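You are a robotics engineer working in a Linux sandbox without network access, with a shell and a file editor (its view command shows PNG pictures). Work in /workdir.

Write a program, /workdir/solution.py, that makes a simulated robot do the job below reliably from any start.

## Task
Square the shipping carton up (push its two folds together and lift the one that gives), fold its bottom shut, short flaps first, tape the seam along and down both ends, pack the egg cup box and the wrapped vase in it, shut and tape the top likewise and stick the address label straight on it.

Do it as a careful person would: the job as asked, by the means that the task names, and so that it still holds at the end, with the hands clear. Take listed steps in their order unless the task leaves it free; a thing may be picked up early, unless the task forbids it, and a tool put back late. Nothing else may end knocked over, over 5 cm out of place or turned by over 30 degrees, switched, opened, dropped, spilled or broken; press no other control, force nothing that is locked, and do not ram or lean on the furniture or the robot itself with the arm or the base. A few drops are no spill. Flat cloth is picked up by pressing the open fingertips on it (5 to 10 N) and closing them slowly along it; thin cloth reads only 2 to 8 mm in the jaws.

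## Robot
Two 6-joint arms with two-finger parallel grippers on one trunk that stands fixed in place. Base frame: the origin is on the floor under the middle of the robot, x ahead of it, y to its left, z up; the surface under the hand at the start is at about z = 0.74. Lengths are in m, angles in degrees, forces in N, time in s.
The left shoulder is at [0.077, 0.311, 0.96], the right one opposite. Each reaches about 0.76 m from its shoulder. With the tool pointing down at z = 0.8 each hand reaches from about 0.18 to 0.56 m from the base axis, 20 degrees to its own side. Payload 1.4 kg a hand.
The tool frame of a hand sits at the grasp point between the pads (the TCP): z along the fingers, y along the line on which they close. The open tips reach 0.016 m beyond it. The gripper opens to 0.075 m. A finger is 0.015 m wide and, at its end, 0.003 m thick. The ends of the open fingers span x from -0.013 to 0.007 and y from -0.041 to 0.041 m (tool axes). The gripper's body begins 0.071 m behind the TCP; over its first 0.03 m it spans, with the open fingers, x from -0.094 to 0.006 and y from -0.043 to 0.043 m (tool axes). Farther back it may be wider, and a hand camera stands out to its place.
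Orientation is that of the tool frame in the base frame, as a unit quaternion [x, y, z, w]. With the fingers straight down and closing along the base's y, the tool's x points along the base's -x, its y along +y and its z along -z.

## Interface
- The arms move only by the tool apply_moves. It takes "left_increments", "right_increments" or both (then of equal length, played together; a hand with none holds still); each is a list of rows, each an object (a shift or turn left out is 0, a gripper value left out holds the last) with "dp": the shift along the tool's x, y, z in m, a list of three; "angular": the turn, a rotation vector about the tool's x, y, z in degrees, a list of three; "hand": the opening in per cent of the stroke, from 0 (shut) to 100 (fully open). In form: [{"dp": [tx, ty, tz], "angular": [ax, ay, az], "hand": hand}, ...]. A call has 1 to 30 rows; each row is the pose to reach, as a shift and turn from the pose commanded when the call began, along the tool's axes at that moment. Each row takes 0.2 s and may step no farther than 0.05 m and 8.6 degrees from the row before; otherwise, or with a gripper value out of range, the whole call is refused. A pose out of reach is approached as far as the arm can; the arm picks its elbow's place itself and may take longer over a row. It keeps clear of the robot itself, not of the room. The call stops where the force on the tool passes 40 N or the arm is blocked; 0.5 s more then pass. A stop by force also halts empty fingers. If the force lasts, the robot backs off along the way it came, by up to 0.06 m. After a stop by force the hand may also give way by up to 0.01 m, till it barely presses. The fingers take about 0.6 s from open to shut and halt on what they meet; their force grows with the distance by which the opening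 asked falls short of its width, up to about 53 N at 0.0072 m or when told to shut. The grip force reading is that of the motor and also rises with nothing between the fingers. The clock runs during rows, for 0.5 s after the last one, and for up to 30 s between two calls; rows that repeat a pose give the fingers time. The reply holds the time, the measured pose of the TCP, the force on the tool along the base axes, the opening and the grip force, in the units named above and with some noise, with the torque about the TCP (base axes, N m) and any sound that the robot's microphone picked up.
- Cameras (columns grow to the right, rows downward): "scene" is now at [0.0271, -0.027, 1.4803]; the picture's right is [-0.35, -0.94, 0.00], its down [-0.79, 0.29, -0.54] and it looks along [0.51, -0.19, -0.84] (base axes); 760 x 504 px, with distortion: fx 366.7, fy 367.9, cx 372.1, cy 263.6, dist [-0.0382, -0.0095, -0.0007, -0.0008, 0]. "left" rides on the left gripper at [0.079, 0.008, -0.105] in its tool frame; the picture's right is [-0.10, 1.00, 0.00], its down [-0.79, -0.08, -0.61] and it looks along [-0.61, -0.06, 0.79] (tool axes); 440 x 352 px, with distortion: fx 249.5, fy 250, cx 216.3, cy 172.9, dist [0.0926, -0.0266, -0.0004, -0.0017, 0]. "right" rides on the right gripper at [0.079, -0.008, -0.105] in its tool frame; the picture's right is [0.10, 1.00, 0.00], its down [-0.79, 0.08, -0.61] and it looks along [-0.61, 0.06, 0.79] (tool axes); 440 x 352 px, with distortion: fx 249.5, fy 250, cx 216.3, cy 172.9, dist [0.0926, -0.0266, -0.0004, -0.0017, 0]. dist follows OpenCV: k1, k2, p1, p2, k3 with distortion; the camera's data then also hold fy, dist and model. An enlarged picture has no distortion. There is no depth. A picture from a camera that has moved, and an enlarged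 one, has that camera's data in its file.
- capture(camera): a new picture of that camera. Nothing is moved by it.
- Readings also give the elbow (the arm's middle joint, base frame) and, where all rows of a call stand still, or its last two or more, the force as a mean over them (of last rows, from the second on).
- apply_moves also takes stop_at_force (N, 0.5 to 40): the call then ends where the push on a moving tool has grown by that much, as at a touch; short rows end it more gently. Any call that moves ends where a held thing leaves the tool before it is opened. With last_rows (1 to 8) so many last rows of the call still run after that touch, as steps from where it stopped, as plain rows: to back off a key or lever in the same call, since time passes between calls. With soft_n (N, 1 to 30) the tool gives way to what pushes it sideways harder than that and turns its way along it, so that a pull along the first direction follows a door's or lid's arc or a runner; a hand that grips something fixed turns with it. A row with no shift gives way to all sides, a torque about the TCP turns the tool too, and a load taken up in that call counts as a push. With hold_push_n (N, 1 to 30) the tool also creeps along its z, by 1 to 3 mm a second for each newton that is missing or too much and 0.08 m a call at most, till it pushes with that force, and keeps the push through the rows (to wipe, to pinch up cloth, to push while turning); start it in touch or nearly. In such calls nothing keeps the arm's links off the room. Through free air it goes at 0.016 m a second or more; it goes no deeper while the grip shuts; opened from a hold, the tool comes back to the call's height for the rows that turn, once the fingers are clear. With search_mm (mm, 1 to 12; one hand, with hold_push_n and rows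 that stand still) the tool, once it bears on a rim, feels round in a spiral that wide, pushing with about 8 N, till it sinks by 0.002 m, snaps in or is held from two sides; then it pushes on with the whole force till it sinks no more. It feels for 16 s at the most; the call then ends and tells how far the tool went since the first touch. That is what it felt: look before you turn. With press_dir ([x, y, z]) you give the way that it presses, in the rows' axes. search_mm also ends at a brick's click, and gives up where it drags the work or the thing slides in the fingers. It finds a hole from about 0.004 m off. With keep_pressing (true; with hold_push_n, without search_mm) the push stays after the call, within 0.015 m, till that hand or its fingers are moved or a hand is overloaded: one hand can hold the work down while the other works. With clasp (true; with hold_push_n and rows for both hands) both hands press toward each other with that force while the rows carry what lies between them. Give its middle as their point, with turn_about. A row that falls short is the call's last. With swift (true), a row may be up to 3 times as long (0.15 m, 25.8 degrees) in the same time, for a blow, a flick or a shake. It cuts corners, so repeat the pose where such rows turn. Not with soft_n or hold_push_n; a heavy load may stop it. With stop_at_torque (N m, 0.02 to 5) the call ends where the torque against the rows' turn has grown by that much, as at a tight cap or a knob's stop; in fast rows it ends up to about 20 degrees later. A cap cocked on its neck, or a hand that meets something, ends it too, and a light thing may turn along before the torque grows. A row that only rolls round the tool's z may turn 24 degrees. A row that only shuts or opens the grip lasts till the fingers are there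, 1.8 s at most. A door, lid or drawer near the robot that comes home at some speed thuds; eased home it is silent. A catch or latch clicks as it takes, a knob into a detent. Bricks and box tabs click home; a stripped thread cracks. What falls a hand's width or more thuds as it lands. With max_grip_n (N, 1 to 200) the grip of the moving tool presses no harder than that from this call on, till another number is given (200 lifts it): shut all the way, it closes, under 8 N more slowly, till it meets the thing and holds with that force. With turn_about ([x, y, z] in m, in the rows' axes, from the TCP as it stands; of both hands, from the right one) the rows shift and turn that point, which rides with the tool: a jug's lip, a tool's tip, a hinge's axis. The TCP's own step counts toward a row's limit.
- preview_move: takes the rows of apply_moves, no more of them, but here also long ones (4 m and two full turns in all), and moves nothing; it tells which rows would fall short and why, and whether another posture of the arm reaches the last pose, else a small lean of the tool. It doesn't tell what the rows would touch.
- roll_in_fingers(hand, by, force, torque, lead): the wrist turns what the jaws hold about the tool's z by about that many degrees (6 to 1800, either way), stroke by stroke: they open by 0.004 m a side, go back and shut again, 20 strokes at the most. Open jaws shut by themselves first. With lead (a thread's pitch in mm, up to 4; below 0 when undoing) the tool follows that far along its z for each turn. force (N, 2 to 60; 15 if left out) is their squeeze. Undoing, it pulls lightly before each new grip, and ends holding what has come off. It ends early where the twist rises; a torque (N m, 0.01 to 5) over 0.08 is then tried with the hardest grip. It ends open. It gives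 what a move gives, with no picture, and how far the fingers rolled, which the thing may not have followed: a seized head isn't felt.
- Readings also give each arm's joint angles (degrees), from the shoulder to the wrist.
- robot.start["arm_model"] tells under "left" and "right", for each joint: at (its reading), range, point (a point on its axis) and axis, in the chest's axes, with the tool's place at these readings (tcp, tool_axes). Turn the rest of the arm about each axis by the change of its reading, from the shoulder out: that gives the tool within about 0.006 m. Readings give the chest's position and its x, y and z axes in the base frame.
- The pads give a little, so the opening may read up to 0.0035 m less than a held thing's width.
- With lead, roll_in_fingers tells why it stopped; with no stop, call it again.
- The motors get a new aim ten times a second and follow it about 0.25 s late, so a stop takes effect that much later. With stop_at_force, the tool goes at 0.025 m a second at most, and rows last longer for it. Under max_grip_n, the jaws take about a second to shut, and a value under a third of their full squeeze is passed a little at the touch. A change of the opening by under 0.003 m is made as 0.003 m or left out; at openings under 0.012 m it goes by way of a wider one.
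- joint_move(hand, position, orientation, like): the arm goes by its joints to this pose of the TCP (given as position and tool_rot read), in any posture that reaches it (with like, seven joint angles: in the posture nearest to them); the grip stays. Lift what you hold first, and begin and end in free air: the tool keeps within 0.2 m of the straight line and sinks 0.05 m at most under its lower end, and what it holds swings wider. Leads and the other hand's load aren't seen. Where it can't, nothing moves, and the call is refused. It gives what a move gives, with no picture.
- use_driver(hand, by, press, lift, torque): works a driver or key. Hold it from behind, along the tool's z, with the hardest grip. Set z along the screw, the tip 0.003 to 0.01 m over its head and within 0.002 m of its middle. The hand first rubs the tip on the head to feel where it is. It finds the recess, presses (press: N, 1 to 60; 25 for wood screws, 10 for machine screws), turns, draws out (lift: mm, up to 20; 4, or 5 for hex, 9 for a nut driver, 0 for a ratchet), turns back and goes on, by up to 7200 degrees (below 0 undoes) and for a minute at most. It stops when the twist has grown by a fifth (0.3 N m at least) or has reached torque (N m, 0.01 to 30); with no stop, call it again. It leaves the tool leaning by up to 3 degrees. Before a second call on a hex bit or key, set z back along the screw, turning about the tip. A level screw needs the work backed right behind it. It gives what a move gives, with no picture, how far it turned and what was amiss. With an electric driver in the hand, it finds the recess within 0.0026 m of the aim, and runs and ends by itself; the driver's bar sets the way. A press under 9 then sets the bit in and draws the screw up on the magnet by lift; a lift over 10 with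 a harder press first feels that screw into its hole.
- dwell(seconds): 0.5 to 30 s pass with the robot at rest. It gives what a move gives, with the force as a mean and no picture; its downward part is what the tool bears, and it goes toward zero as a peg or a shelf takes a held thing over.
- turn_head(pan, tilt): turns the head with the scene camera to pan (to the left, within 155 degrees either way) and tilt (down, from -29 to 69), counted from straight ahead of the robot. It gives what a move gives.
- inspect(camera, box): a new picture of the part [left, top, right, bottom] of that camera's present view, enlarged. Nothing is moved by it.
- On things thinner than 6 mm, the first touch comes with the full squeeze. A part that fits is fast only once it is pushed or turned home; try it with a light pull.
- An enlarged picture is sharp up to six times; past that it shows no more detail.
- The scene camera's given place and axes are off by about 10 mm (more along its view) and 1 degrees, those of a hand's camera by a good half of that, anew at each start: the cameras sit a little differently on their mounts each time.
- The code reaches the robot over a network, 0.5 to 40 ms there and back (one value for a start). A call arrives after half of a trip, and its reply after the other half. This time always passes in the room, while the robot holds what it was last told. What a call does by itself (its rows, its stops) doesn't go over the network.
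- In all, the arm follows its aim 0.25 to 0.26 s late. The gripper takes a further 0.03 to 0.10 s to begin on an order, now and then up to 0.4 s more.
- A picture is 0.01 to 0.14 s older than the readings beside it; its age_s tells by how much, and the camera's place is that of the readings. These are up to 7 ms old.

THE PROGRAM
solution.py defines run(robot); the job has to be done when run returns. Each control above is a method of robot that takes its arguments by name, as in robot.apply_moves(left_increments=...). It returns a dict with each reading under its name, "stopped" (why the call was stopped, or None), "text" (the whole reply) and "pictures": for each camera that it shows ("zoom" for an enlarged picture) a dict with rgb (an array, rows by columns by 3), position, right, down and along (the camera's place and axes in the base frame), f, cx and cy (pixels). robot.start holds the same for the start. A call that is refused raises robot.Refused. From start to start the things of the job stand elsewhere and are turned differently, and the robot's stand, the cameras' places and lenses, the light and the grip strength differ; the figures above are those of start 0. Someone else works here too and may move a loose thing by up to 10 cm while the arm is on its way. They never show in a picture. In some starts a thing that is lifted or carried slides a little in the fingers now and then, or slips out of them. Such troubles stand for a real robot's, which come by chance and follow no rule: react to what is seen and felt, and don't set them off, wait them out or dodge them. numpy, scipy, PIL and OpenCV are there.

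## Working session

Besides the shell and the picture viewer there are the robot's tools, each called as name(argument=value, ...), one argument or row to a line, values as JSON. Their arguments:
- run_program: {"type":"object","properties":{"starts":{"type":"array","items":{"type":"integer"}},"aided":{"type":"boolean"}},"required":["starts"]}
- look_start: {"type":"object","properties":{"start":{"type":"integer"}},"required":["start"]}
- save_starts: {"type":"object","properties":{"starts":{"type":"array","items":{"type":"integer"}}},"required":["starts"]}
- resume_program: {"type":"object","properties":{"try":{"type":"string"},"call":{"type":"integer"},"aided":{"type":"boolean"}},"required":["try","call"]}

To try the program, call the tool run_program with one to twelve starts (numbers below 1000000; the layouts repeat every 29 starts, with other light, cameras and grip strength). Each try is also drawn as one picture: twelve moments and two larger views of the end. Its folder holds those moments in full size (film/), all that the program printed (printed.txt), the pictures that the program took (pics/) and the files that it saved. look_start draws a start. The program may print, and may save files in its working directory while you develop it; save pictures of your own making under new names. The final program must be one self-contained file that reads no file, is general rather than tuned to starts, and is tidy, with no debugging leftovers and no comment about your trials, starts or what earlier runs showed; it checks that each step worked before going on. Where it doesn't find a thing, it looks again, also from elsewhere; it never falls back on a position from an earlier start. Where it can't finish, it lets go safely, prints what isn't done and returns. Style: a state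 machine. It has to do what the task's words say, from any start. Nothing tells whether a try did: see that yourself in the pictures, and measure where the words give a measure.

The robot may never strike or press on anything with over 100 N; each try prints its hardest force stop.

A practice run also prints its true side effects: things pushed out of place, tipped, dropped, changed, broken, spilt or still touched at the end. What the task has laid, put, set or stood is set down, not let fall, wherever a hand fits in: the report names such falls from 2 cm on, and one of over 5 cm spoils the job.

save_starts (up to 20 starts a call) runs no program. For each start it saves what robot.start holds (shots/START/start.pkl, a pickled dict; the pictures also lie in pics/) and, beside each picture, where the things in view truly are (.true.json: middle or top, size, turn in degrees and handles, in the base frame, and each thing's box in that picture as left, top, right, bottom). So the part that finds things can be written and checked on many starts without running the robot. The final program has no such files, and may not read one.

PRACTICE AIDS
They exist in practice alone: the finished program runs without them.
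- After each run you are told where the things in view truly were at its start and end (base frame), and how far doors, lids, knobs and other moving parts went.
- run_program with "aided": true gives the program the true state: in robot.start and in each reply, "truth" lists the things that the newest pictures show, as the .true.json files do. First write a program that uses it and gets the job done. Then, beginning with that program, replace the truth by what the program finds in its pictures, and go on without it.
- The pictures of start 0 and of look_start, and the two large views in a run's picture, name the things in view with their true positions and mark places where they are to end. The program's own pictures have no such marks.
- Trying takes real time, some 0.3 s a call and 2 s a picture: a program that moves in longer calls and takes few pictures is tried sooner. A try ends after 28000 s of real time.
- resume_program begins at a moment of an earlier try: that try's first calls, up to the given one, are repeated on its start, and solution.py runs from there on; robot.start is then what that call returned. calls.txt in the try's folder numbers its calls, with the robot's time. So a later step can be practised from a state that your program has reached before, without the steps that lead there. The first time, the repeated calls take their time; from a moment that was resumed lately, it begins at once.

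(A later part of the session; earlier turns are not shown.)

```bash
cd /workdir/dev/src; cat 48_eyes.py
```

```text
# ------------------------------------------------------------------------------ finding things

class Eyes:
    """Takes pictures and finds the things of the job in them."""

    TILT = 57
    PANS = (0, 20, -20)

    def __init__(self, rig):
        self.rig, self.pan, self.backdrop = rig, None, None
        self.lenses = {name: (shot["f"], shot["cx"], shot["cy"], *shot["rgb"].shape[1::-1])
                       for name, shot in rig.robot.start["pictures"].items()}
        self.mounts, self.greys = {name: np.zeros(6) for name in self.lenses}, {}

    def picture(self, arm=None, box=None):
        camera = arm.name if arm else "scene"
        box = box or [0, 0, *self.lenses[camera][3:]]
        shot = self.rig.call("inspect", camera=camera, box=box)["pictures"]["zoom"]
        if camera not in self.greys:
            self.greys[camera] = table_grey(shot["rgb"])
        picture = Picture(shot, self.greys[camera], arm)
        picture.place(self.mounts[camera])
        if not arm:
            picture.hide(link for arm in self.rig.arms for link in arm.links())
        return picture

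    def overview(self, pan=0):
        if pan != self.pan:
            self.rig.call("turn_head", pan=pan, tilt=self.TILT)
        picture = self.picture()
        self.pan, self.head = pan, picture.given
        return picture

    def look(self, point, size):
        """An enlarged picture from the head, `size` wide at the point."""
        f, cx, cy, width, height = self.lenses["scene"]
        x, y, z = (point - self.head[0]) @ self.head[1]
        half = min(size * f / z / width, 1) * np.array([width, height]) / 2
        middle = np.clip([cx + f * x / z, cy + f * y / z], half, [width, height] - half)
        return self.picture(box=[int(value) for value in (*(middle - half), *(middle + half))])

    def search(self, name, guesses, measure):
        """Try the guesses that an overview gives, turning the head if none of them holds."""
        for pan in self.PANS:
            for guess in itertools.islice(guesses(self.overview(pan)), 3):
                found = measure(guess)
                if found:
                    if pan:
                        self.overview()
                    return found
        self.overview()
        raise Trouble(f"the {name} is not to be seen")

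    @staticmethod
    def patches(picture, mask, high, length, width):
        """The patches on the table that are of about this size, the likeliest first."""
        def misfit(blob):
            return abs(np.log(max(blob.length, 1e-3) / length)) + abs(np.log(max(blob.width, 1e-3) / width))

        return sorted((blob for blob in picture.blobs(mask, TABLE + high)
                       if 0.1 < blob.centre[0] < 1 and abs(blob.centre[1]) < 0.8 and misfit(blob) < 1),
                      key=misfit)

    # The carton

    def card(self, picture):
        score = picture.coloured(BROWN)
        if self.backdrop and not picture.arm:
            score[picture.borrow(*self.backdrop)] = 0
        return score

    def note_backdrop(self, flat):
        """Remember what else is brown, so that it is not taken for the carton."""
        picture = self.overview()
        other = (picture.coloured(BROWN) > 0) > cv2.dilate(picture.outline(flat.shape()), disc(4))
        self.backdrop = picture.matrix, cv2.dilate(other.astype(np.uint8), disc(3))

    def measure_tube(self, guess, free=True):
        picture = self.look(guess.centre + 0.04 * Z, 0.7)
        score, fits = self.card(picture), []
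        for angle in (guess.angle, 2, 45, 85) if free else (guess.angle,):
            fits.append(picture.fit(score, lambda *values: Tube(*values).shape(),
                                    (*guess.point[:2], guess.yaw, angle), (0.03, 0.03, 10, 15 if free else 0.1)))
        fit = max(fits, key=lambda fit: fit.fill - fit.spill)
        if fit.fill < 0.9 or fit.spill > 0.15:
            return None
        tube = Tube(*fit.values)
        return tube if free else self.right_way_round(picture, tube)

    @staticmethod
    def right_way_round(picture, flat):
        """The slits between the flaps of a flat carton show which fold is which."""
        def slit(along):
            across = np.r_[np.linspace(-0.11, -0.065, 12), np.linspace(0.065, 0.11, 12)]
            values = picture.sample(picture.value, np.array(
                [[flat.at(along + step, side, 0.011) for side in across]
                 for step in np.linspace(-0.01, 0.01, 21)]))
            return np.mean(1 - values.min(0) / np.median(values, axis=0))

        if slit(SHORT) > slit(LONG):
            return flat
        return Tube(*flat.at(LONG + SHORT)[:2], wrap(flat.yaw + 180))

    def find_flat(self):
        def guesses(picture):
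            for blob in self.patches(picture, self.card(picture) > 0, 0.007, 0.345, 0.25):
                yield Tube(*(blob.centre - 0.17 * heading(blob.yaw))[:2], blob.yaw)

        return self.search("flat carton", guesses, lambda guess: self.measure_tube(guess, free=False))

    def find_tube(self, guess):
        """The lying carton, however far it is open."""
        def guesses(picture):
            for blob in self.patches(picture, self.card(picture) > 0, 0.05, 0.33, 0.3):
                yield Tube(*(guess.point + blob.centre - guess.centre)[:2], guess.yaw, guess.angle)

        return self.measure_tube(guess) or self.search("carton", guesses, self.measure_tube)

    def measure_box(self, guess):
        def box(x, y, yaw, skew, *flaps):
            return Box(x, y, yaw, guess.high, skew, flaps)

        picture = self.look(guess.at(up=0.11), 0.62)
        score = self.card(picture)
        fit = picture.fit(score, lambda *values: box(*values, guess.skew, *guess.flaps).shape(),
                          (*guess.point[:2], guess.yaw), (0.03, 0.03, 15))
        fit = picture.fit(score, lambda *values: box(*values).shape(),
                          (*fit.values, guess.skew, *guess.flaps), (0.006, 0.006, 4, 3, 14, 14, 14, 14))
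        return box(*fit.values) if fit.fill > 0.85 and fit.spill < 0.15 else None

    def find_box(self, guess):
        def guesses(picture):
            for blob in self.patches(picture, self.card(picture) > 0, guess.high / 2, 0.26, 0.22)[:1]:
                for turn in (0, 45, -45):
                    yield Box(*blob.centre[:2], guess.yaw + turn, guess.high, guess.skew, guess.flaps)

        return self.measure_box(guess) or self.search("standing carton", guesses, self.measure_box)

    # The wares, the label and the tape gun

    @staticmethod
    def wrapping(picture, ware):
        score = picture.coloured(ware.colour)
        if ware is VASE:
            score[picture.coloured(BROWN) > -0.5] = 0
        return score

    def item_guesses(self, picture, ware):
        mask = cv2.morphologyEx((self.wrapping(picture, ware) > 0).astype(np.uint8), cv2.MORPH_OPEN, disc(2))
        if ware is VASE:
            reach = 0.028 * picture.scale(picture.on_plane(np.array(picture.shape[::-1]) / 2, TABLE))
            band = (picture.coloured(BROWN) > -0.5) & (cv2.dilate(mask, disc(reach)) > 0)
            mask = cv2.morphologyEx(mask | band, cv2.MORPH_CLOSE, disc(2))
        for blob in self.patches(picture, mask, 0.025, ware.size[0] + 0.01, ware.size[1] + 0.015):
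            yield Item(ware, *blob.centre[:2], blob.yaw)

    def measure_item(self, guess, picture=None):
        ware = guess.ware
        picture = picture or self.look(guess.centre, 0.35)
        score = self.wrapping(picture, ware)
        fit = max((picture.fit(score, lambda *values: Item(ware, *values).shape(),
                               (*guess.point[:2], guess.yaw + turn), (0.015, 0.015, 20), prior=3)
                   for turn in (0, 60, -60)), key=lambda fit: fit.fill - fit.spill)
        return Item(ware, *fit.values) if fit.fill > 0.72 and fit.spill < 0.2 else None

    def find_item(self, ware):
        return self.search(ware.name, lambda picture: self.item_guesses(picture, ware), self.measure_item)

    def item_under(self, arm, guess):
        """The item as the camera of a hand above it sees it, or None."""
        picture = self.picture(arm)
        for guess in itertools.chain([guess], self.item_guesses(picture, guess.ware)):
            found = self.measure_item(guess, picture)
            if found:
                return found
        return None

    @staticmethod
    def paper(picture, point):
        score = np.maximum(picture.white(), picture.coloured(RED))
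        return cv2.morphologyEx(score, cv2.MORPH_CLOSE, disc(0.007 * picture.scale(point)))

    def measure_label(self, guess):
        picture, high = self.look(guess.centre, 0.3), guess.centre[2] - TABLE
        fit = picture.fit(self.paper(picture, guess.centre), lambda *values: Label(*values, high).shape(),
                          (*guess.point[:2], guess.yaw), (0.015, 0.015, 10), prior=3)
        if fit.fill < 0.88 or fit.spill > 0.2:
            return None
        label = Label(*fit.values, high)
        near, far = picture.sample(picture.coloured(RED), np.array(
            [[label.at(along, across, high) for across in np.linspace(-0.032, 0.032, 17)]
             for along in (-0.05, 0.05)])).mean(1)
        return label if far > near else Label(*label.point[:2], wrap(label.yaw + 180), high)

    def find_label(self):
        def guesses(picture):
            mask = self.paper(picture, np.array([0.45, 0, TABLE])) > 0
            for blob in self.patches(picture, mask, Label.ON_FEEDER, Label.LENGTH, Label.WIDTH):
                yield Label(*blob.centre[:2], blob.yaw)

        return self.search("label", guesses, self.measure_label)

    def measure_gun(self, guess):
        picture = self.look(guess.at(0.05, 0, 0.04), 0.5)
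        fit = picture.fit(picture.coloured(RED), lambda *values: Gun(*values).shape(),
                          (*guess.point[:2], guess.yaw), (0.015, 0.015, 8), prior=3)
        return Gun(*fit.values) if fit.fill > 0.8 and fit.spill < 0.25 else None

    def find_gun(self):
        def guesses(picture):
            score = picture.coloured(RED)
            for hub in self.patches(picture, score > 0, Gun.MIDDLE + 0.025, 0.076, 0.076):
                yield max((Gun(*hub.centre[:2], yaw) for yaw in range(-180, 180, 6)),
                          key=lambda gun: (score * picture.outline(gun.shape())).sum())

        return self.search("tape gun", guesses, self.measure_gun)

    def gun_in_hand(self, arm, guess):
        """How the hand holds the tape gun, or None if it is not seen there."""
        picture = self.look(arm.at(guess.origin / 2), 0.45)
        fit = picture.fit(picture.coloured(RED), lambda *values: HeldGun(*values).shape(arm),
                          guess.values, (0.015, 0.005, 6), prior=10)
        return HeldGun(*fit.values) if fit.fill > 0.4 and fit.spill < 0.25 else None


class Calibration:
    """Works out how the cameras sit on their mounts and how far the arms are off their readings.

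    It uses the rim of the flat carton as all three cameras see it, and the shut fingertips.
    """

    SPREADS = np.r_[0.01, 0.01, 0.015, 1, 1, 1, 0.03, 0.03, 5,
                    np.tile([0.005, 0.005, 0.007, 0.6, 0.6, 0.6,
                             0.2, 0.3, 0.5, 3, 2, 2.5, 0.003, 0.003, 0.0015], 2)]
    # Points on the rim of the upper face (along, across, up), and the way out from each.
    RIM, OUT = np.array(
        [[(along, side * 0.123, 0.0074 + min(along, SHORT) * sin(2)), side * Y]
         for side in (-1, 1) for along in np.linspace(0.02, 0.32, 10)]
        + [[(0.17 + side * (0.172 if abs(across) < 0.05 else 0.168), across, 0.01 + side * 0.0025), side * X]
           for side in (-1, 1) for across in (-0.11, -0.09, -0.07, -0.03, 0, 0.03, 0.07, 0.09, 0.11)]
    ).transpose(1, 0, 2)

    def __init__(self, eyes, flat):
        self.eyes, self.guess, self.views, self.rims, self.tips = eyes, flat, [], [], []

    def add_carton(self, picture):
        card = self.eyes.card(picture)
        face = (card > 0) & (picture.outline(self.guess.shape()) > 0)
        if face.any():
            lit = ramp(10 * picture.value / np.median(picture.value[face]) - 7.5)
            self.views.append((picture, np.where(picture.hidden, 0, np.minimum(card, lit))))

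    def add_tip(self, picture, arm):
        offset = finger_offset(picture, arm)
        if offset is not None:
            self.tips.append((picture, arm, arm.reading, picture.project(arm.at(TIP)) + offset))

    def trace(self, picture, score, reach):
        """Which points of the rim show within this reach of their place, and at which pixels."""
        axes, steps = rot(Z, self.flat.yaw), np.arange(-reach, reach, 0.0005)
        lines = self.flat.point + (self.RIM[:, None] + steps[:, None] * self.OUT[:, None]) @ axes.T
        found = {}
        for index, profile in enumerate(picture.sample(score, lines)):
            edge = np.argmax(np.cumsum(profile))
            if (12 <= edge < len(steps) - 12 and profile[edge - 12:edge - 5].min() > 0.5
                    and profile[edge + 6:edge + 13].max() < -0.5):
                found[index] = picture.project(lines[index, edge:edge + 2].mean(0))
        return picture, list(found), np.reshape(list(found.values()), (-1, 2))

    def apply(self, steps):
        """Set these errors, and give how far the sightings are then off, in millimetres."""
        values, mounts = steps * self.SPREADS, self.eyes.mounts
        mounts["scene"] = values[:6]
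        for arm, own in zip(self.eyes.rig.arms, values[9:].reshape(2, -1)):
            mounts[arm.name] = own[:6]
            arm.calibrate(own[6:12], own[12:])
        for picture in {sighting[0] for sighting in self.views + self.tips}:
            picture.place(mounts[picture.arm.name if picture.arm else "scene"])
        self.flat = Tube(*(values[6:9] + (*self.guess.point[:2], self.guess.yaw)))
        misses = [[]]
        for picture, indices, pixels in self.rims:
            seen = picture.on_plane(pixels, TABLE + self.RIM[indices, 2:]) - self.flat.point
            misses.append(((seen @ rot(Z, self.flat.yaw) - self.RIM[indices]) * self.OUT[indices]).sum(1))
        for picture, arm, reading, pixel in self.tips:
            position, axes = arm.true_pose(reading)
            tip = position + axes @ TIP
            misses.append((picture.project(tip) - pixel) / picture.scale(tip))
        return 1000 * np.concatenate(misses)

    def solve(self):
        """Apply the errors that fit best; False, with none applied, if the sightings disagree."""
        def residuals(steps):
            misses = self.apply(steps)
            return np.r_[misses / (1 + (misses / 2) ** 2) ** 0.3, steps]

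        steps = none = np.zeros(len(self.SPREADS))
        self.apply(steps)
        for reach in (0.06, 0.02, 0.012):
            self.rims = [self.trace(picture, score, reach) for picture, score in self.views]
            steps = least_squares(residuals, steps, diff_step=1e-4, ftol=1e-4).x
            misses = np.abs(self.apply(steps))
        good = (sum(len(indices) > 12 for _, indices, _ in self.rims) >= 3 and len(self.tips) >= 4
                and np.percentile(misses, 80) < 3)
        if not good:
            self.apply(none)
        return good
```

```bash
cd /workdir/dev/src; cat 50_wares.py 55_square.py 60_flaps.py
```

```text
# ------------------------------------------------------------------------- skills: calibrating

def calibrate(rig, eyes, flat):
    """Show the flat carton to each camera and the fingertips to the head; True if all agrees."""
    sightings = Calibration(eyes, flat)
    sightings.add_carton(eyes.look(flat.centre, 0.65))
    for arm in rig.arms:
        for turn in (25, -35):
            yaw = yaw_of(flat.centre - arm.base) + turn * arm.side
            views = [Goal(at_height(flat.centre - back * heading(yaw), 0.99),
                          aim(yaw, atan2(0.35, back + 0.08) + 24), 0)
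                     for back in (0.2, 0.26, 0.14, 0.32, 0.08, 0.38, 0.02)]
            rig.fly({arm: arm.first_in_reach(views)})
            picture = eyes.picture(arm)
            sightings.add_carton(picture)
            sightings.add_tip(picture, arm)
        rig.rest(arm)
    for spots in ([(0.45, 0.13, 0.97), (0.45, -0.11, 0.97)], [(0.36, 0.14, 0.86), (0.34, -0.07, 0.87)],
                  [(0.57, 0.14, 0.86), (0.56, -0.06, 0.87)], [(0.42, 0.48, 0.86), (0.52, -0.3, 0.95)]):
        rig.fly({arm: Goal(spot, aim(yaw_of(spot - arm.base) - 45 * arm.side, 20, 90 * arm.side), at=TIP)
                 for arm, spot in zip(rig.arms, spots)})
        for arm in rig.arms:
            sightings.add_tip(eyes.look(arm.at(TIP), 0.2), arm)
    agreed = sightings.solve()
    rig.wait(0.5)
    for arm in rig.arms:
        arm.stay()
    rig.rest()
    return agreed


# ------------------------------------------------------------------------------ skills: the wares

class Grasp:
    """A grip across a ware: `along` from its middle, leaning back along it and tilted across it."""

    def __init__(self, ware, lean, tilt, along):
        self.ware, self.lean, self.tilt, self.along = ware, lean, tilt, along
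        self.loose, self.firm = ware.size[1] + 0.014, abs(tilt) <= 20

    def goal(self, centre, yaw, up=0.0, width=None, tilt=None, down=0):
        """The hand's goal for the ware at this place; the lower fingertip keeps off the table."""
        tilt = self.tilt if tilt is None else tilt
        lowest = 0.005 + ((width or self.loose) / 2 + 0.003) * abs(sin(tilt)) + 0.007 * sin(self.lean)
        up += max(-0.008, lowest - self.ware.size[2] / 2)
        return Goal(centre + self.along * heading(yaw) + up * Z,
                    rot(heading(yaw), tilt) @ aim(yaw, 90 - self.lean), width, -down * Z, TIP)


def plan_grasp(arm, item):
    """The most upright grasp of the item that the arm reaches, and the yaw of the hand."""
    choices = itertools.product(range(0, 46, 5), range(-44, 45, 4), (0, -0.02, 0.02))
    for choice in sorted(choices, key=lambda choice: choice[0] + 3 * abs(choice[1]) + 700 * abs(choice[2])):
        grasp = Grasp(item.ware, *choice)
        for yaw in sorted((item.yaw, item.yaw + 180), key=lambda yaw: abs(wrap(yaw))):
            goals = grasp.goal(item.centre, yaw), hover(grasp.goal(item.centre, yaw))
            if all(arm.room(goal.point, goal.axes, TIP) >= 4 for goal in goals):
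                return grasp, yaw
    raise Trouble(f"the {item.ware.name} is out of reach")


def hover(goal):
    return Goal(goal.point + goal.axes @ (0.02, 0, -0.11), goal.axes, OPEN, at=TIP)


def take_hold(rig, eyes, item, plan):
    """Close the left hand on the item, after checking from above it that it still lies there."""
    arm = rig.left
    rig.relax()
    for _ in range(4):
        grasp, yaw = plan(arm, item)
        rig.fly({arm: hover(grasp.goal(item.centre, yaw))})
        rig.settle(arm)
        seen = eyes.item_under(arm, item)
        if not seen:
            raise Trouble(f"the {item.ware.name} is no longer there")
        if norm(seen.point - item.point) < 0.015 and abs(wrap(seen.yaw - yaw, 180)) < 6:
            break
        item = seen
    else:
        raise Trouble(f"the {item.ware.name} keeps moving")
    centre = (item.centre + seen.centre) / 2
    above = grasp.goal(centre, yaw, width=OPEN)
    above.point = above.point - 0.045 * above.axes[:, 2]
    rig.move({arm: above}, speed=0.1)
    rig.settle(arm)
    rig.track({arm: grasp.goal(centre, yaw, width=OPEN)}, speed=0.05)
    if arm.lag() @ arm.axes[:, 2] > 0.015:
        raise Trouble(f"the fingers landed on the {item.ware.name}")
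    rig.track({arm: grasp.goal(centre, yaw, width=grasp.loose)})
    rig.jaws(arm, 0, force=20 if grasp.firm else 6)
    check_held(arm, item.ware)
    return grasp


def lift(rig, grasp):
    arm = rig.left
    arm.weight = 1
    rig.go(arm, arm.aimed() + 0.07 * Z - 0.04 * arm.wanted[1][:, 2], speed=0.1)
    check_held(arm, grasp.ware)


def draw_nearer(rig):
    """Slide what the left hand holds toward its shoulder and let go of it."""
    arm = rig.left
    way = unit((arm.base - arm.position) * (1, 1, 0))
    rig.track(*[{arm: Goal(arm.aimed() + far * way, push=0.7 * way - Z)} for far in (0.03, 0.06, 0.09)],
              speed=0.05, bearing=True)
    rig.jaws(arm, OPEN)
    rig.relax()
    rig.move({arm: hover(Goal(arm.aimed(TIP), arm.wanted[1]))}, speed=0.1)


def check_held(arm, ware):
    if not ware.size[2] - 0.008 < arm.width < OPEN - 0.004:
        raise Trouble(f"the {ware.name} is not in the hand")


def set_down(rig, grasp, place):
    """Lay the held ware on the table as `place` lies."""
    arm = rig.left

    def over(up, **more):
        return {arm: grasp.goal(place.centre, place.yaw, up, tilt=grasp.tilt / 2, **more)}

    rig.fly(over(0.09))
    check_held(arm, grasp.ware)
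    rig.track(over(0.025), speed=0.1)
    arm.weight = 0
    rig.track(over(0, down=1), speed=0.04)
    rig.jaws(arm, OPEN)
    rig.move({arm: hover(over(0)[arm])}, speed=0.1)


def packing_grasp(arm, item):
    """The grasp that fits into the carton with the ware."""
    return Grasp(item.ware, 15, 0, 0.015), item.yaw - 180 * round((item.yaw - 30) / 180)


def lay_in(rig, grasp, box, side):
    """Lay the held ware on the carton's floor, along the long wall on this side."""
    arm, (_, width, high) = rig.left, grasp.ware.size
    rig.fly({arm: Goal([0.38, 0.38, 0.98], aim(box.yaw, 90 - grasp.lean))})
    axes = rot(box.ex, 11 * side) @ aim(box.yaw, 90 - grasp.lean)

    def over(up, down=0):
        across = side * (0.056 - width / 2 - 0.11 * max(up - 0.04, 0))
        return {arm: Goal(box.at(0.021, across, 0.02 + high / 2 + up), axes, push=-down * Z)}

    rig.fly(over(0.195))
    rig.settle(arm)
    check_held(arm, grasp.ware)
    rig.track(over(0.14), over(0.08), speed=0.08)
    rig.settle(arm)
    rig.track(over(0.025), speed=0.04)
    arm.weight = 0
    rig.move(over(0, down=3), speed=0.03)
    if arm.lag()[2] < -0.03:
        arm.weight = 1
        raise Trouble(f"the {grasp.ware.name} does not go down into the carton")
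    rig.jaws(arm, arm.width + 0.012)
    rig.move(over(0.06), speed=0.06)
    rig.move(over(0.195), speed=0.1)
    rig.rest(arm)


# ---------------------------------------------------------------------------- skills: squaring up

def drag_flat(rig, flat, to, turn):
    """Press two fingertips on the flat carton, slide its middle to `to` and turn it by `turn`."""
    def spot(arm, part):
        return flat.centre + part * (to - flat.centre) + 0.085 * arm.side * heading(90 + turn * (part - 0.5))

    def tips(part, up=0.0, press=0, pull=0.0):
        return {arm: Goal(spot(arm, part) + (0.011 + up) * Z, aim(yaw_of(spot(arm, 0.5) - arm.base), 62), 0,
                          press * (pull * unit(spot(arm, part + 0.1) - spot(arm, part)) - Z), TIP)
                for arm in rig.arms}

    rig.fly(tips(0, 0.06))
    rig.move(tips(0, 0.02))
    rig.settle(*rig.arms)
    rig.move(tips(0), tips(0, 0, 7), speed=0.04)
    strokes = int(np.ceil(max(norm(to - flat.centre) / 0.04, abs(turn) / 15)))
    rig.track(*[tips(part, 0, 7, 0.35) for part in np.linspace(0, 1, strokes + 1)[1:]],
              tips(1, 0, 7, 0.2), speed=0.06, bearing=True)
    rig.relax()
    rig.move(tips(1), tips(1, 0.06), speed=0.08)
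    rig.rest()


def upper_fold(low_fold, tube, angle):
    """Where the fold that gives is at this opening, given the one that stays on the table."""
    return low_fold + (LONG + 0.002 + 0.142 * cos(angle)) * tube.ex + (0.002 + 0.142 * sin(angle)) * Z


def diagonal(tube, angle, torque):
    """The push on the upper fold, toward the lower one, that opens the tube with this torque."""
    way = -unit(upper_fold(0, tube, angle))
    return way * torque / (SHORT * norm(np.cross(cos(angle) * tube.ex + sin(angle) * Z, way)))


def pop_open(rig, flat, pitch):
    """Push the two folds together, lift the one that gives, and bend the tube past square."""
    left, right = rig.arms
    edge, face = np.array([0, 0.003, 0.016]), np.array([0, 0.005, 0.008])

    def stop(point, pitch=pitch, push=(0, 0, 0)):
        return Goal(point, frame(cos(pitch) * flat.ex - sin(pitch) * Z, x=-flat.ey), 0, push, edge)

    def pusher(point, lean, angle=0, push=(0, 0, 0)):
        return Goal(point, rot(flat.ey, lean) @ aim(flat.yaw + 90, 82 - angle / 5), 0, push, face)

    def squeeze(angle, lean, push):
        backing = -0.85 * push * (1, 1, 0) - 8 * Z
        return {left: stop(at_height(low - 0.002 * flat.ex, TABLE), np.interp(angle, (50, 95), (pitch, 33)), backing),
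                right: pusher(upper_fold(low, flat, angle), lean, angle, push)}

    def pressing(angle, lean, force):
        return squeeze(angle, lean, -force * unit(upper_fold(0, flat, angle)))

    low, high = flat.at(-0.016), flat.at(LONG + SHORT + 0.016, 0, 0.012)
    rig.fly({left: stop(low - 0.015 * flat.ex + 0.06 * Z), right: pusher(high + 0.06 * Z, 16)})
    rig.move({left: stop(low + 0.02 * Z), right: pusher(high + 0.02 * Z, 16)})
    rig.settle(left, right)
    rig.move({left: stop(low), right: pusher(high, 16)},
             {left: stop(low, push=-8 * Z), right: pusher(high, 16, push=-2 * Z)}, speed=0.03)
    high = at_height(high, right.at(face)[2] + 0.002)
    low = flat.at((left.at(edge) - flat.point) @ flat.ex, 0, high[2] - TABLE - 0.012)
    rig.move({right: pusher(high + 0.004 * Z, 16)}, speed=0.03)
    rig.track({right: pusher(high, 16)}, {right: pusher(upper_fold(low, flat, 4), 16)}, speed=0.03)
    rig.move(pressing(4, 16, 5))
    rig.move(pressing(20, 16, 6), speed=0.04)
    lifted = right.at(face)[2]
    if lifted < TABLE + 0.025:
        raise Trouble("the fold does not lift")
    for lean in (16, 9, 2, 22):
        rig.move(pressing(20, lean, 21), turn=10)
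        if right.at(face)[2] > lifted + 0.008:
            break
    rig.move(pressing(28, 16, 17), pressing(37, 15, 12), pressing(48, 14, 9), speed=0.04)
    opened = norm(right.at(face) - left.at(edge)) < LONG + SHORT - 0.02
    if opened:
        rig.track(*[squeeze(angle, 20 - angle / 7, diagonal(flat, angle, 0.42)) for angle in range(58, 110, 10)],
                  speed=0.08, bearing=True)
        rig.relax()
        rig.move(*[squeeze(angle, 8, diagonal(flat, angle, torque))
                   for angle, torque in ((90, 0.25), (75, 0.12), (60, 0))], speed=0.08)
    else:
        rig.move(pressing(20, 16, 6), pressing(4, 16, 4), pressing(4, 16, 0), speed=0.05)
    rig.move({left: Goal(left.aimed() - 0.04 * flat.ex + 0.03 * Z),
              right: Goal(right.aimed() + 0.035 * flat.ex + 0.02 * Z)}, speed=0.06)
    rig.move({left: Goal(left.aimed() - 0.03 * flat.ex + 0.08 * Z), right: Goal(right.aimed() + 0.05 * Z)})
    rig.rest()
    return opened


def shove(rig, tube, to):
    """Push the lying tube along with the open fingers on its lower fold till it lies as `to` does."""
    arm = rig.left

    def fingers(place, along, up=0.018):
        return {arm: Goal(place.at(along, 0, up), aim(place.yaw, 60, 180), OPEN, at=TIP)}

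    rig.fly(fingers(tube, -0.05, 0.1))
    rig.move(fingers(tube, -0.02))
    rig.settle(arm)
    rig.move(fingers(tube, 0.008), fingers(to, 0.008), speed=0.07)
    rig.settle(arm)
    rig.move(fingers(to, -0.05, 0.06))
    rig.rest(arm)


def set_square(rig, tube, hold):
    """Fold the tube over as far as it goes and hold it there, so that it springs back to square."""
    left, right = rig.arms
    edge, half, low = np.array([-0.003, 0.003, 0.016]), 0.022, tube.at(-0.012)

    def stop(back=0.0, up=0.0, down=0):
        return Goal(low - back * tube.ex + up * Z, rot(tube.ey, -58) @ aim(tube.yaw + 90, 62), 0, -down * Z, edge)

    def fork(angle, effort=1.0, off=0.0):
        """The open fingers astride the upper fold."""
        inward = -cos(angle / 2) * tube.ex - sin(angle / 2) * Z
        steep = min(88, 42 + 1.5 * (angle - 100))
        way = -unit(upper_fold(0, tube, angle)) if angle < 100 else -cos(steep) * tube.ex - sin(steep) * Z
        torque = effort * min(0.45, 0.009 * max(angle - tube.angle, 0) + 0.05)
        push = way * torque / (SHORT * norm(np.cross(cos(angle) * tube.ex + sin(angle) * Z, way)))
        return Goal(upper_fold(low, tube, angle) + (half / np.tan(np.radians(angle / 2)) - off) * inward,
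                    rot(tube.ey, 90 - angle / 2) @ aim(tube.yaw + 90, 78), 2 * half, push, TIP)

    before = fork(tube.angle, 0, 0.07)
    rig.fly({left: stop(0.03, 0.06), right: Goal(before.point + 0.05 * Z, before.axes, 2 * half, at=TIP)})
    rig.move({left: stop(0.003, 0.015), right: before})
    rig.settle(left, right)
    rig.move({left: stop()}, {left: stop(down=8)}, speed=0.03)
    rig.move({right: fork(tube.angle)}, speed=0.05)
    rig.move(*[{right: fork(angle)} for angle in np.linspace(tube.angle, 118, 6)[1:]], speed=0.08)
    rig.move({right: fork(126), left: stop(0.002, 0.004)}, {right: fork(132), left: stop(0.07, 0.01)},
             {right: fork(137), left: stop(0.13, 0.03)}, speed=0.1)
    rig.go(right, push=-20 * Z - 1.5 * tube.ex, at=TIP)
    rig.wait(hold)
    rig.move(*[{right: fork(angle, effort)} for angle, effort in ((132, 0.6), (120, 0.3), (105, 0))],
             {right: fork(95, 0, 0.07)}, speed=0.08)
    rig.rest()


def stand_up(rig, tube, to):
    """Pinch the upper bottom flap and tip the tube onto its top flaps, to stand as `to` does."""
    arm = rig.right
    start = tube.at(LONG / 2 + SHORT * cos(tube.angle) + 0.018, -0.105)
    end = to.at(0.018, SHORT / 2 + 0.001)

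    def tipped(angle, bend, up=0.0):
        turn = wrap(to.yaw - tube.yaw) * angle / 90
        point = start + (end - start) * angle / 90 + (0.269 * sin(32.1 + angle) + up) * Z
        return Goal(point, rot(-heading(tube.yaw + turn), angle + bend) @ aim(tube.yaw + turn + 135, 0, -90))

    pinch = tipped(0, 22, 0.006)
    rig.fly({arm: Goal(pinch.point - 0.06 * tube.ey + 0.06 * tube.ex + 0.058 * Z,
                       rot(-tube.ex, 12) @ pinch.axes, 0.045)})
    rig.go(arm, pinch.point - 0.045 * tube.ey + 0.03 * tube.ex + 0.013 * Z, rot(-tube.ex, 8) @ pinch.axes)
    rig.settle(arm)
    rig.move({arm: pinch}, speed=0.06)
    rig.settle(arm)
    rig.jaws(arm, 0, force=25)
    check_pinched(arm)
    arm.weight = 0.6
    rig.move(*[{arm: tipped(angle, max(12, 22 - angle / 3))} for angle in (10, 20, 30, 45, 60, 75, 90)],
             speed=0.08, turn=25)
    arm.weight = 0
    rig.move({arm: tipped(90, 0, -0.003)}, speed=0.04)
    rig.jaws(arm, 0.038)
    rig.go(arm, arm.aimed() - 0.07 * arm.wanted[1][:, 2])
    rig.rest(arm)


def check_pinched(arm):
    if not 0.0008 < arm.width < 0.012:
        raise Trouble(f"the {arm.name} fingers missed the flap")


# ------------------------------------------------------------------- skills: the standing carton

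def fold_short_flaps(rig, box, hold):
    """Bend both short flaps far in, so that they spring back level; the lesser angle reached."""
    point = np.array([0.003, 0, 0.016])

    def hinge(arm):
        return box.at(-arm.side * LONG / 2, -arm.side * 0.004, box.high)

    def tips(angle, force=0.0, off=0.0, up=0.0):
        pitch, leg = np.interp(angle, (0, 90, 130), (40, 55, 60)), {}
        for arm in rig.arms:
            inward = arm.side * box.ex
            along, onto = sin(angle) * inward + cos(angle) * Z, cos(angle) * inward - sin(angle) * Z
            axes = frame(cos(14) * (cos(pitch) * inward - sin(pitch) * Z) + sin(14) * box.ey,
                         x=-sin(pitch) * inward - cos(pitch) * Z)
            leg[arm] = Goal(hinge(arm) + 0.045 * along - (0.004 + off) * onto + up * Z, axes, 0, force * onto, point)
        return leg

    rig.fly(tips(0, 0, 0.05, 0.04))
    rig.move(tips(0, 0, 0.02))
    rig.settle(*rig.arms)
    rig.move(tips(0), speed=0.04)
    rig.track(*[tips(angle, force) for angle, force in (
        (10, 1), (20, 1.5), (30, 2), (45, 2), (60, 2.5), (75, 3), (90, 3), (105, 3), (120, 3.5), (135, 4),
        (150, 4.5), (150, 4.5))], speed=0.04)
    rig.wait(hold)
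    reached = min(atan2(arm.side * (arm.at(point) - hinge(arm)) @ box.ex, (arm.at(point) - hinge(arm))[2]) % 360
                  for arm in rig.arms)
    rig.relax()
    rig.move(tips(130, 2), tips(110, 1), tips(90), tips(70, 0, 0.02), tips(30, 0, 0.05, 0.04), speed=0.08)
    rig.rest()
    return reached


def swivel(rig, box, to):
    """Pinch the upright back flap and slide the carton round till it stands as `to` does."""
    arm = rig.left

    def pinch(part, up=0.0, width=None):
        place = box.toward(to, part)
        return {arm: Goal(place.at(-0.03, SHORT / 2 + 0.0015, box.high + 0.05 + up), aim(place.yaw, 45), width)}

    rig.fly(pinch(0, 0.07, 0.053))
    rig.settle(arm)
    rig.track(pinch(0), speed=0.08)
    rig.settle(arm)
    rig.jaws(arm, 0, force=20)
    check_pinched(arm)
    rig.move(*[pinch(part) for part in np.linspace(0, 1, 7)[1:]], speed=0.08, turn=25)
    rig.settle(arm)
    rig.jaws(arm, 0.045)
    rig.move(pinch(1, 0.07))
    rig.rest(arm)


def fold_long_flaps(rig, box, hold):
    """Fold both long flaps down on the short ones; how far above the hinges the higher tip stayed."""
    def tips(inward, up, force=0.0):
        angle = max(0, atan2(inward, up))
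        return {arm: Goal(box.at(0, arm.side * (0.075 + 0.002 * cos(angle) - inward), box.high + 0.003 + up),
                          aim(box.yaw - 48 * arm.side, 35), 0,
                          -force * (arm.side * cos(angle) * box.ey + sin(angle) * Z), TIP) for arm in rig.arms}

    rig.fly(tips(-0.04, 0.1))
    rig.move(tips(-0.025, 0.046))
    rig.settle(*rig.arms)
    rig.track(tips(-0.01, 0.046), tips(0, 0.046), speed=0.04)
    rig.track(tips(0.008, 0.046, 3), tips(0.02, 0.045, 5), tips(0.032, 0.04, 5.5), tips(0.041, 0.031, 5.5),
              tips(0.047, 0.021, 5.5), tips(0.049, 0.011, 5.5), tips(0.049, 0.002, 6), tries=2, speed=0.04)
    rig.move(tips(0.049, 0, 8))
    rig.wait(hold)
    short = max(arm.at(TIP)[2] for arm in rig.arms) - TABLE - box.high
    rig.relax()
    rig.move(tips(0.046, 0.012, 2), tips(0.04, 0.03), tips(0.02, 0.06), tips(-0.04, 0.09), speed=0.08)
    rig.rest()
    return short


def swing(rig, box, to, force):
    """Take the shut carton between two fingertips and slide it round till it stands as `to` does."""
    def tips(part, off=0.0, press=0.0, up=0.0):
        place = box.toward(to, part)
        return {arm: Goal(place.at(0, arm.side * (0.0765 + off), box.high - 0.055 + up),
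                          aim(place.yaw - 58 * arm.side, 40), 0, -arm.side * press * place.ey, TIP)
                for arm in rig.arms}

    rig.fly(tips(0, 0.05, 0, 0.1))
    rig.move(tips(0, 0.025))
    rig.settle(*rig.arms)
    rig.move(tips(0), tips(0, 0, force), speed=0.04)
    rig.track(*[tips(part, 0, force) for part in (0.25, 0.5, 0.75, 1, 1)], speed=0.06, turn=20, bearing=True)
    rig.move(tips(1), tips(1, 0.025), speed=0.05)
    rig.relax()
    rig.move(tips(1, 0.05, 0, 0.1))
    rig.rest()


def turn_over(rig, box):
    """Lift the carton between two fingertips on its long walls and roll it onto its taped bottom."""
    def tips(high, angle, off=0.0, force=0.0):
        way = cos(50) * box.ex - sin(50) * Z
        return {arm: Goal(box.at(0, arm.side * (0.0745 + off), high),
                          frame(sin(12) * way - arm.side * cos(12) * box.ey,
                                x=cos(325 - angle) * box.ex + sin(325 - angle) * Z),
                          0, force * (0.047 * Z - arm.side * box.ey), TIP) for arm in rig.arms}

    before, after, force = 0.106, 0.075, 9.5
    rig.fly(tips(0.21, 0, 0.05))
    rig.move(tips(before + 0.02, 0, 0.025), tips(before, 0, 0.015))
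    rig.settle(*rig.arms)
    rig.move(tips(before, 0), tips(before, 0, 0, force), speed=0.04)
    rig.move(*[tips(high, angle, 0, force) for high, angle in (
        (0.13, 0), (0.155, 30), (0.155, 90), (0.15, 150), (0.125, 180), (after + 0.015, 180))], speed=0.06, turn=25)
    rig.move(tips(after - 0.002, 180, 0, force), tips(after, 180), tips(after, 180, 0.02), speed=0.04)
    rig.move(tips(after + 0.03, 175, 0.04), tips(0.2, 120, 0.05))
    rig.rest()
```

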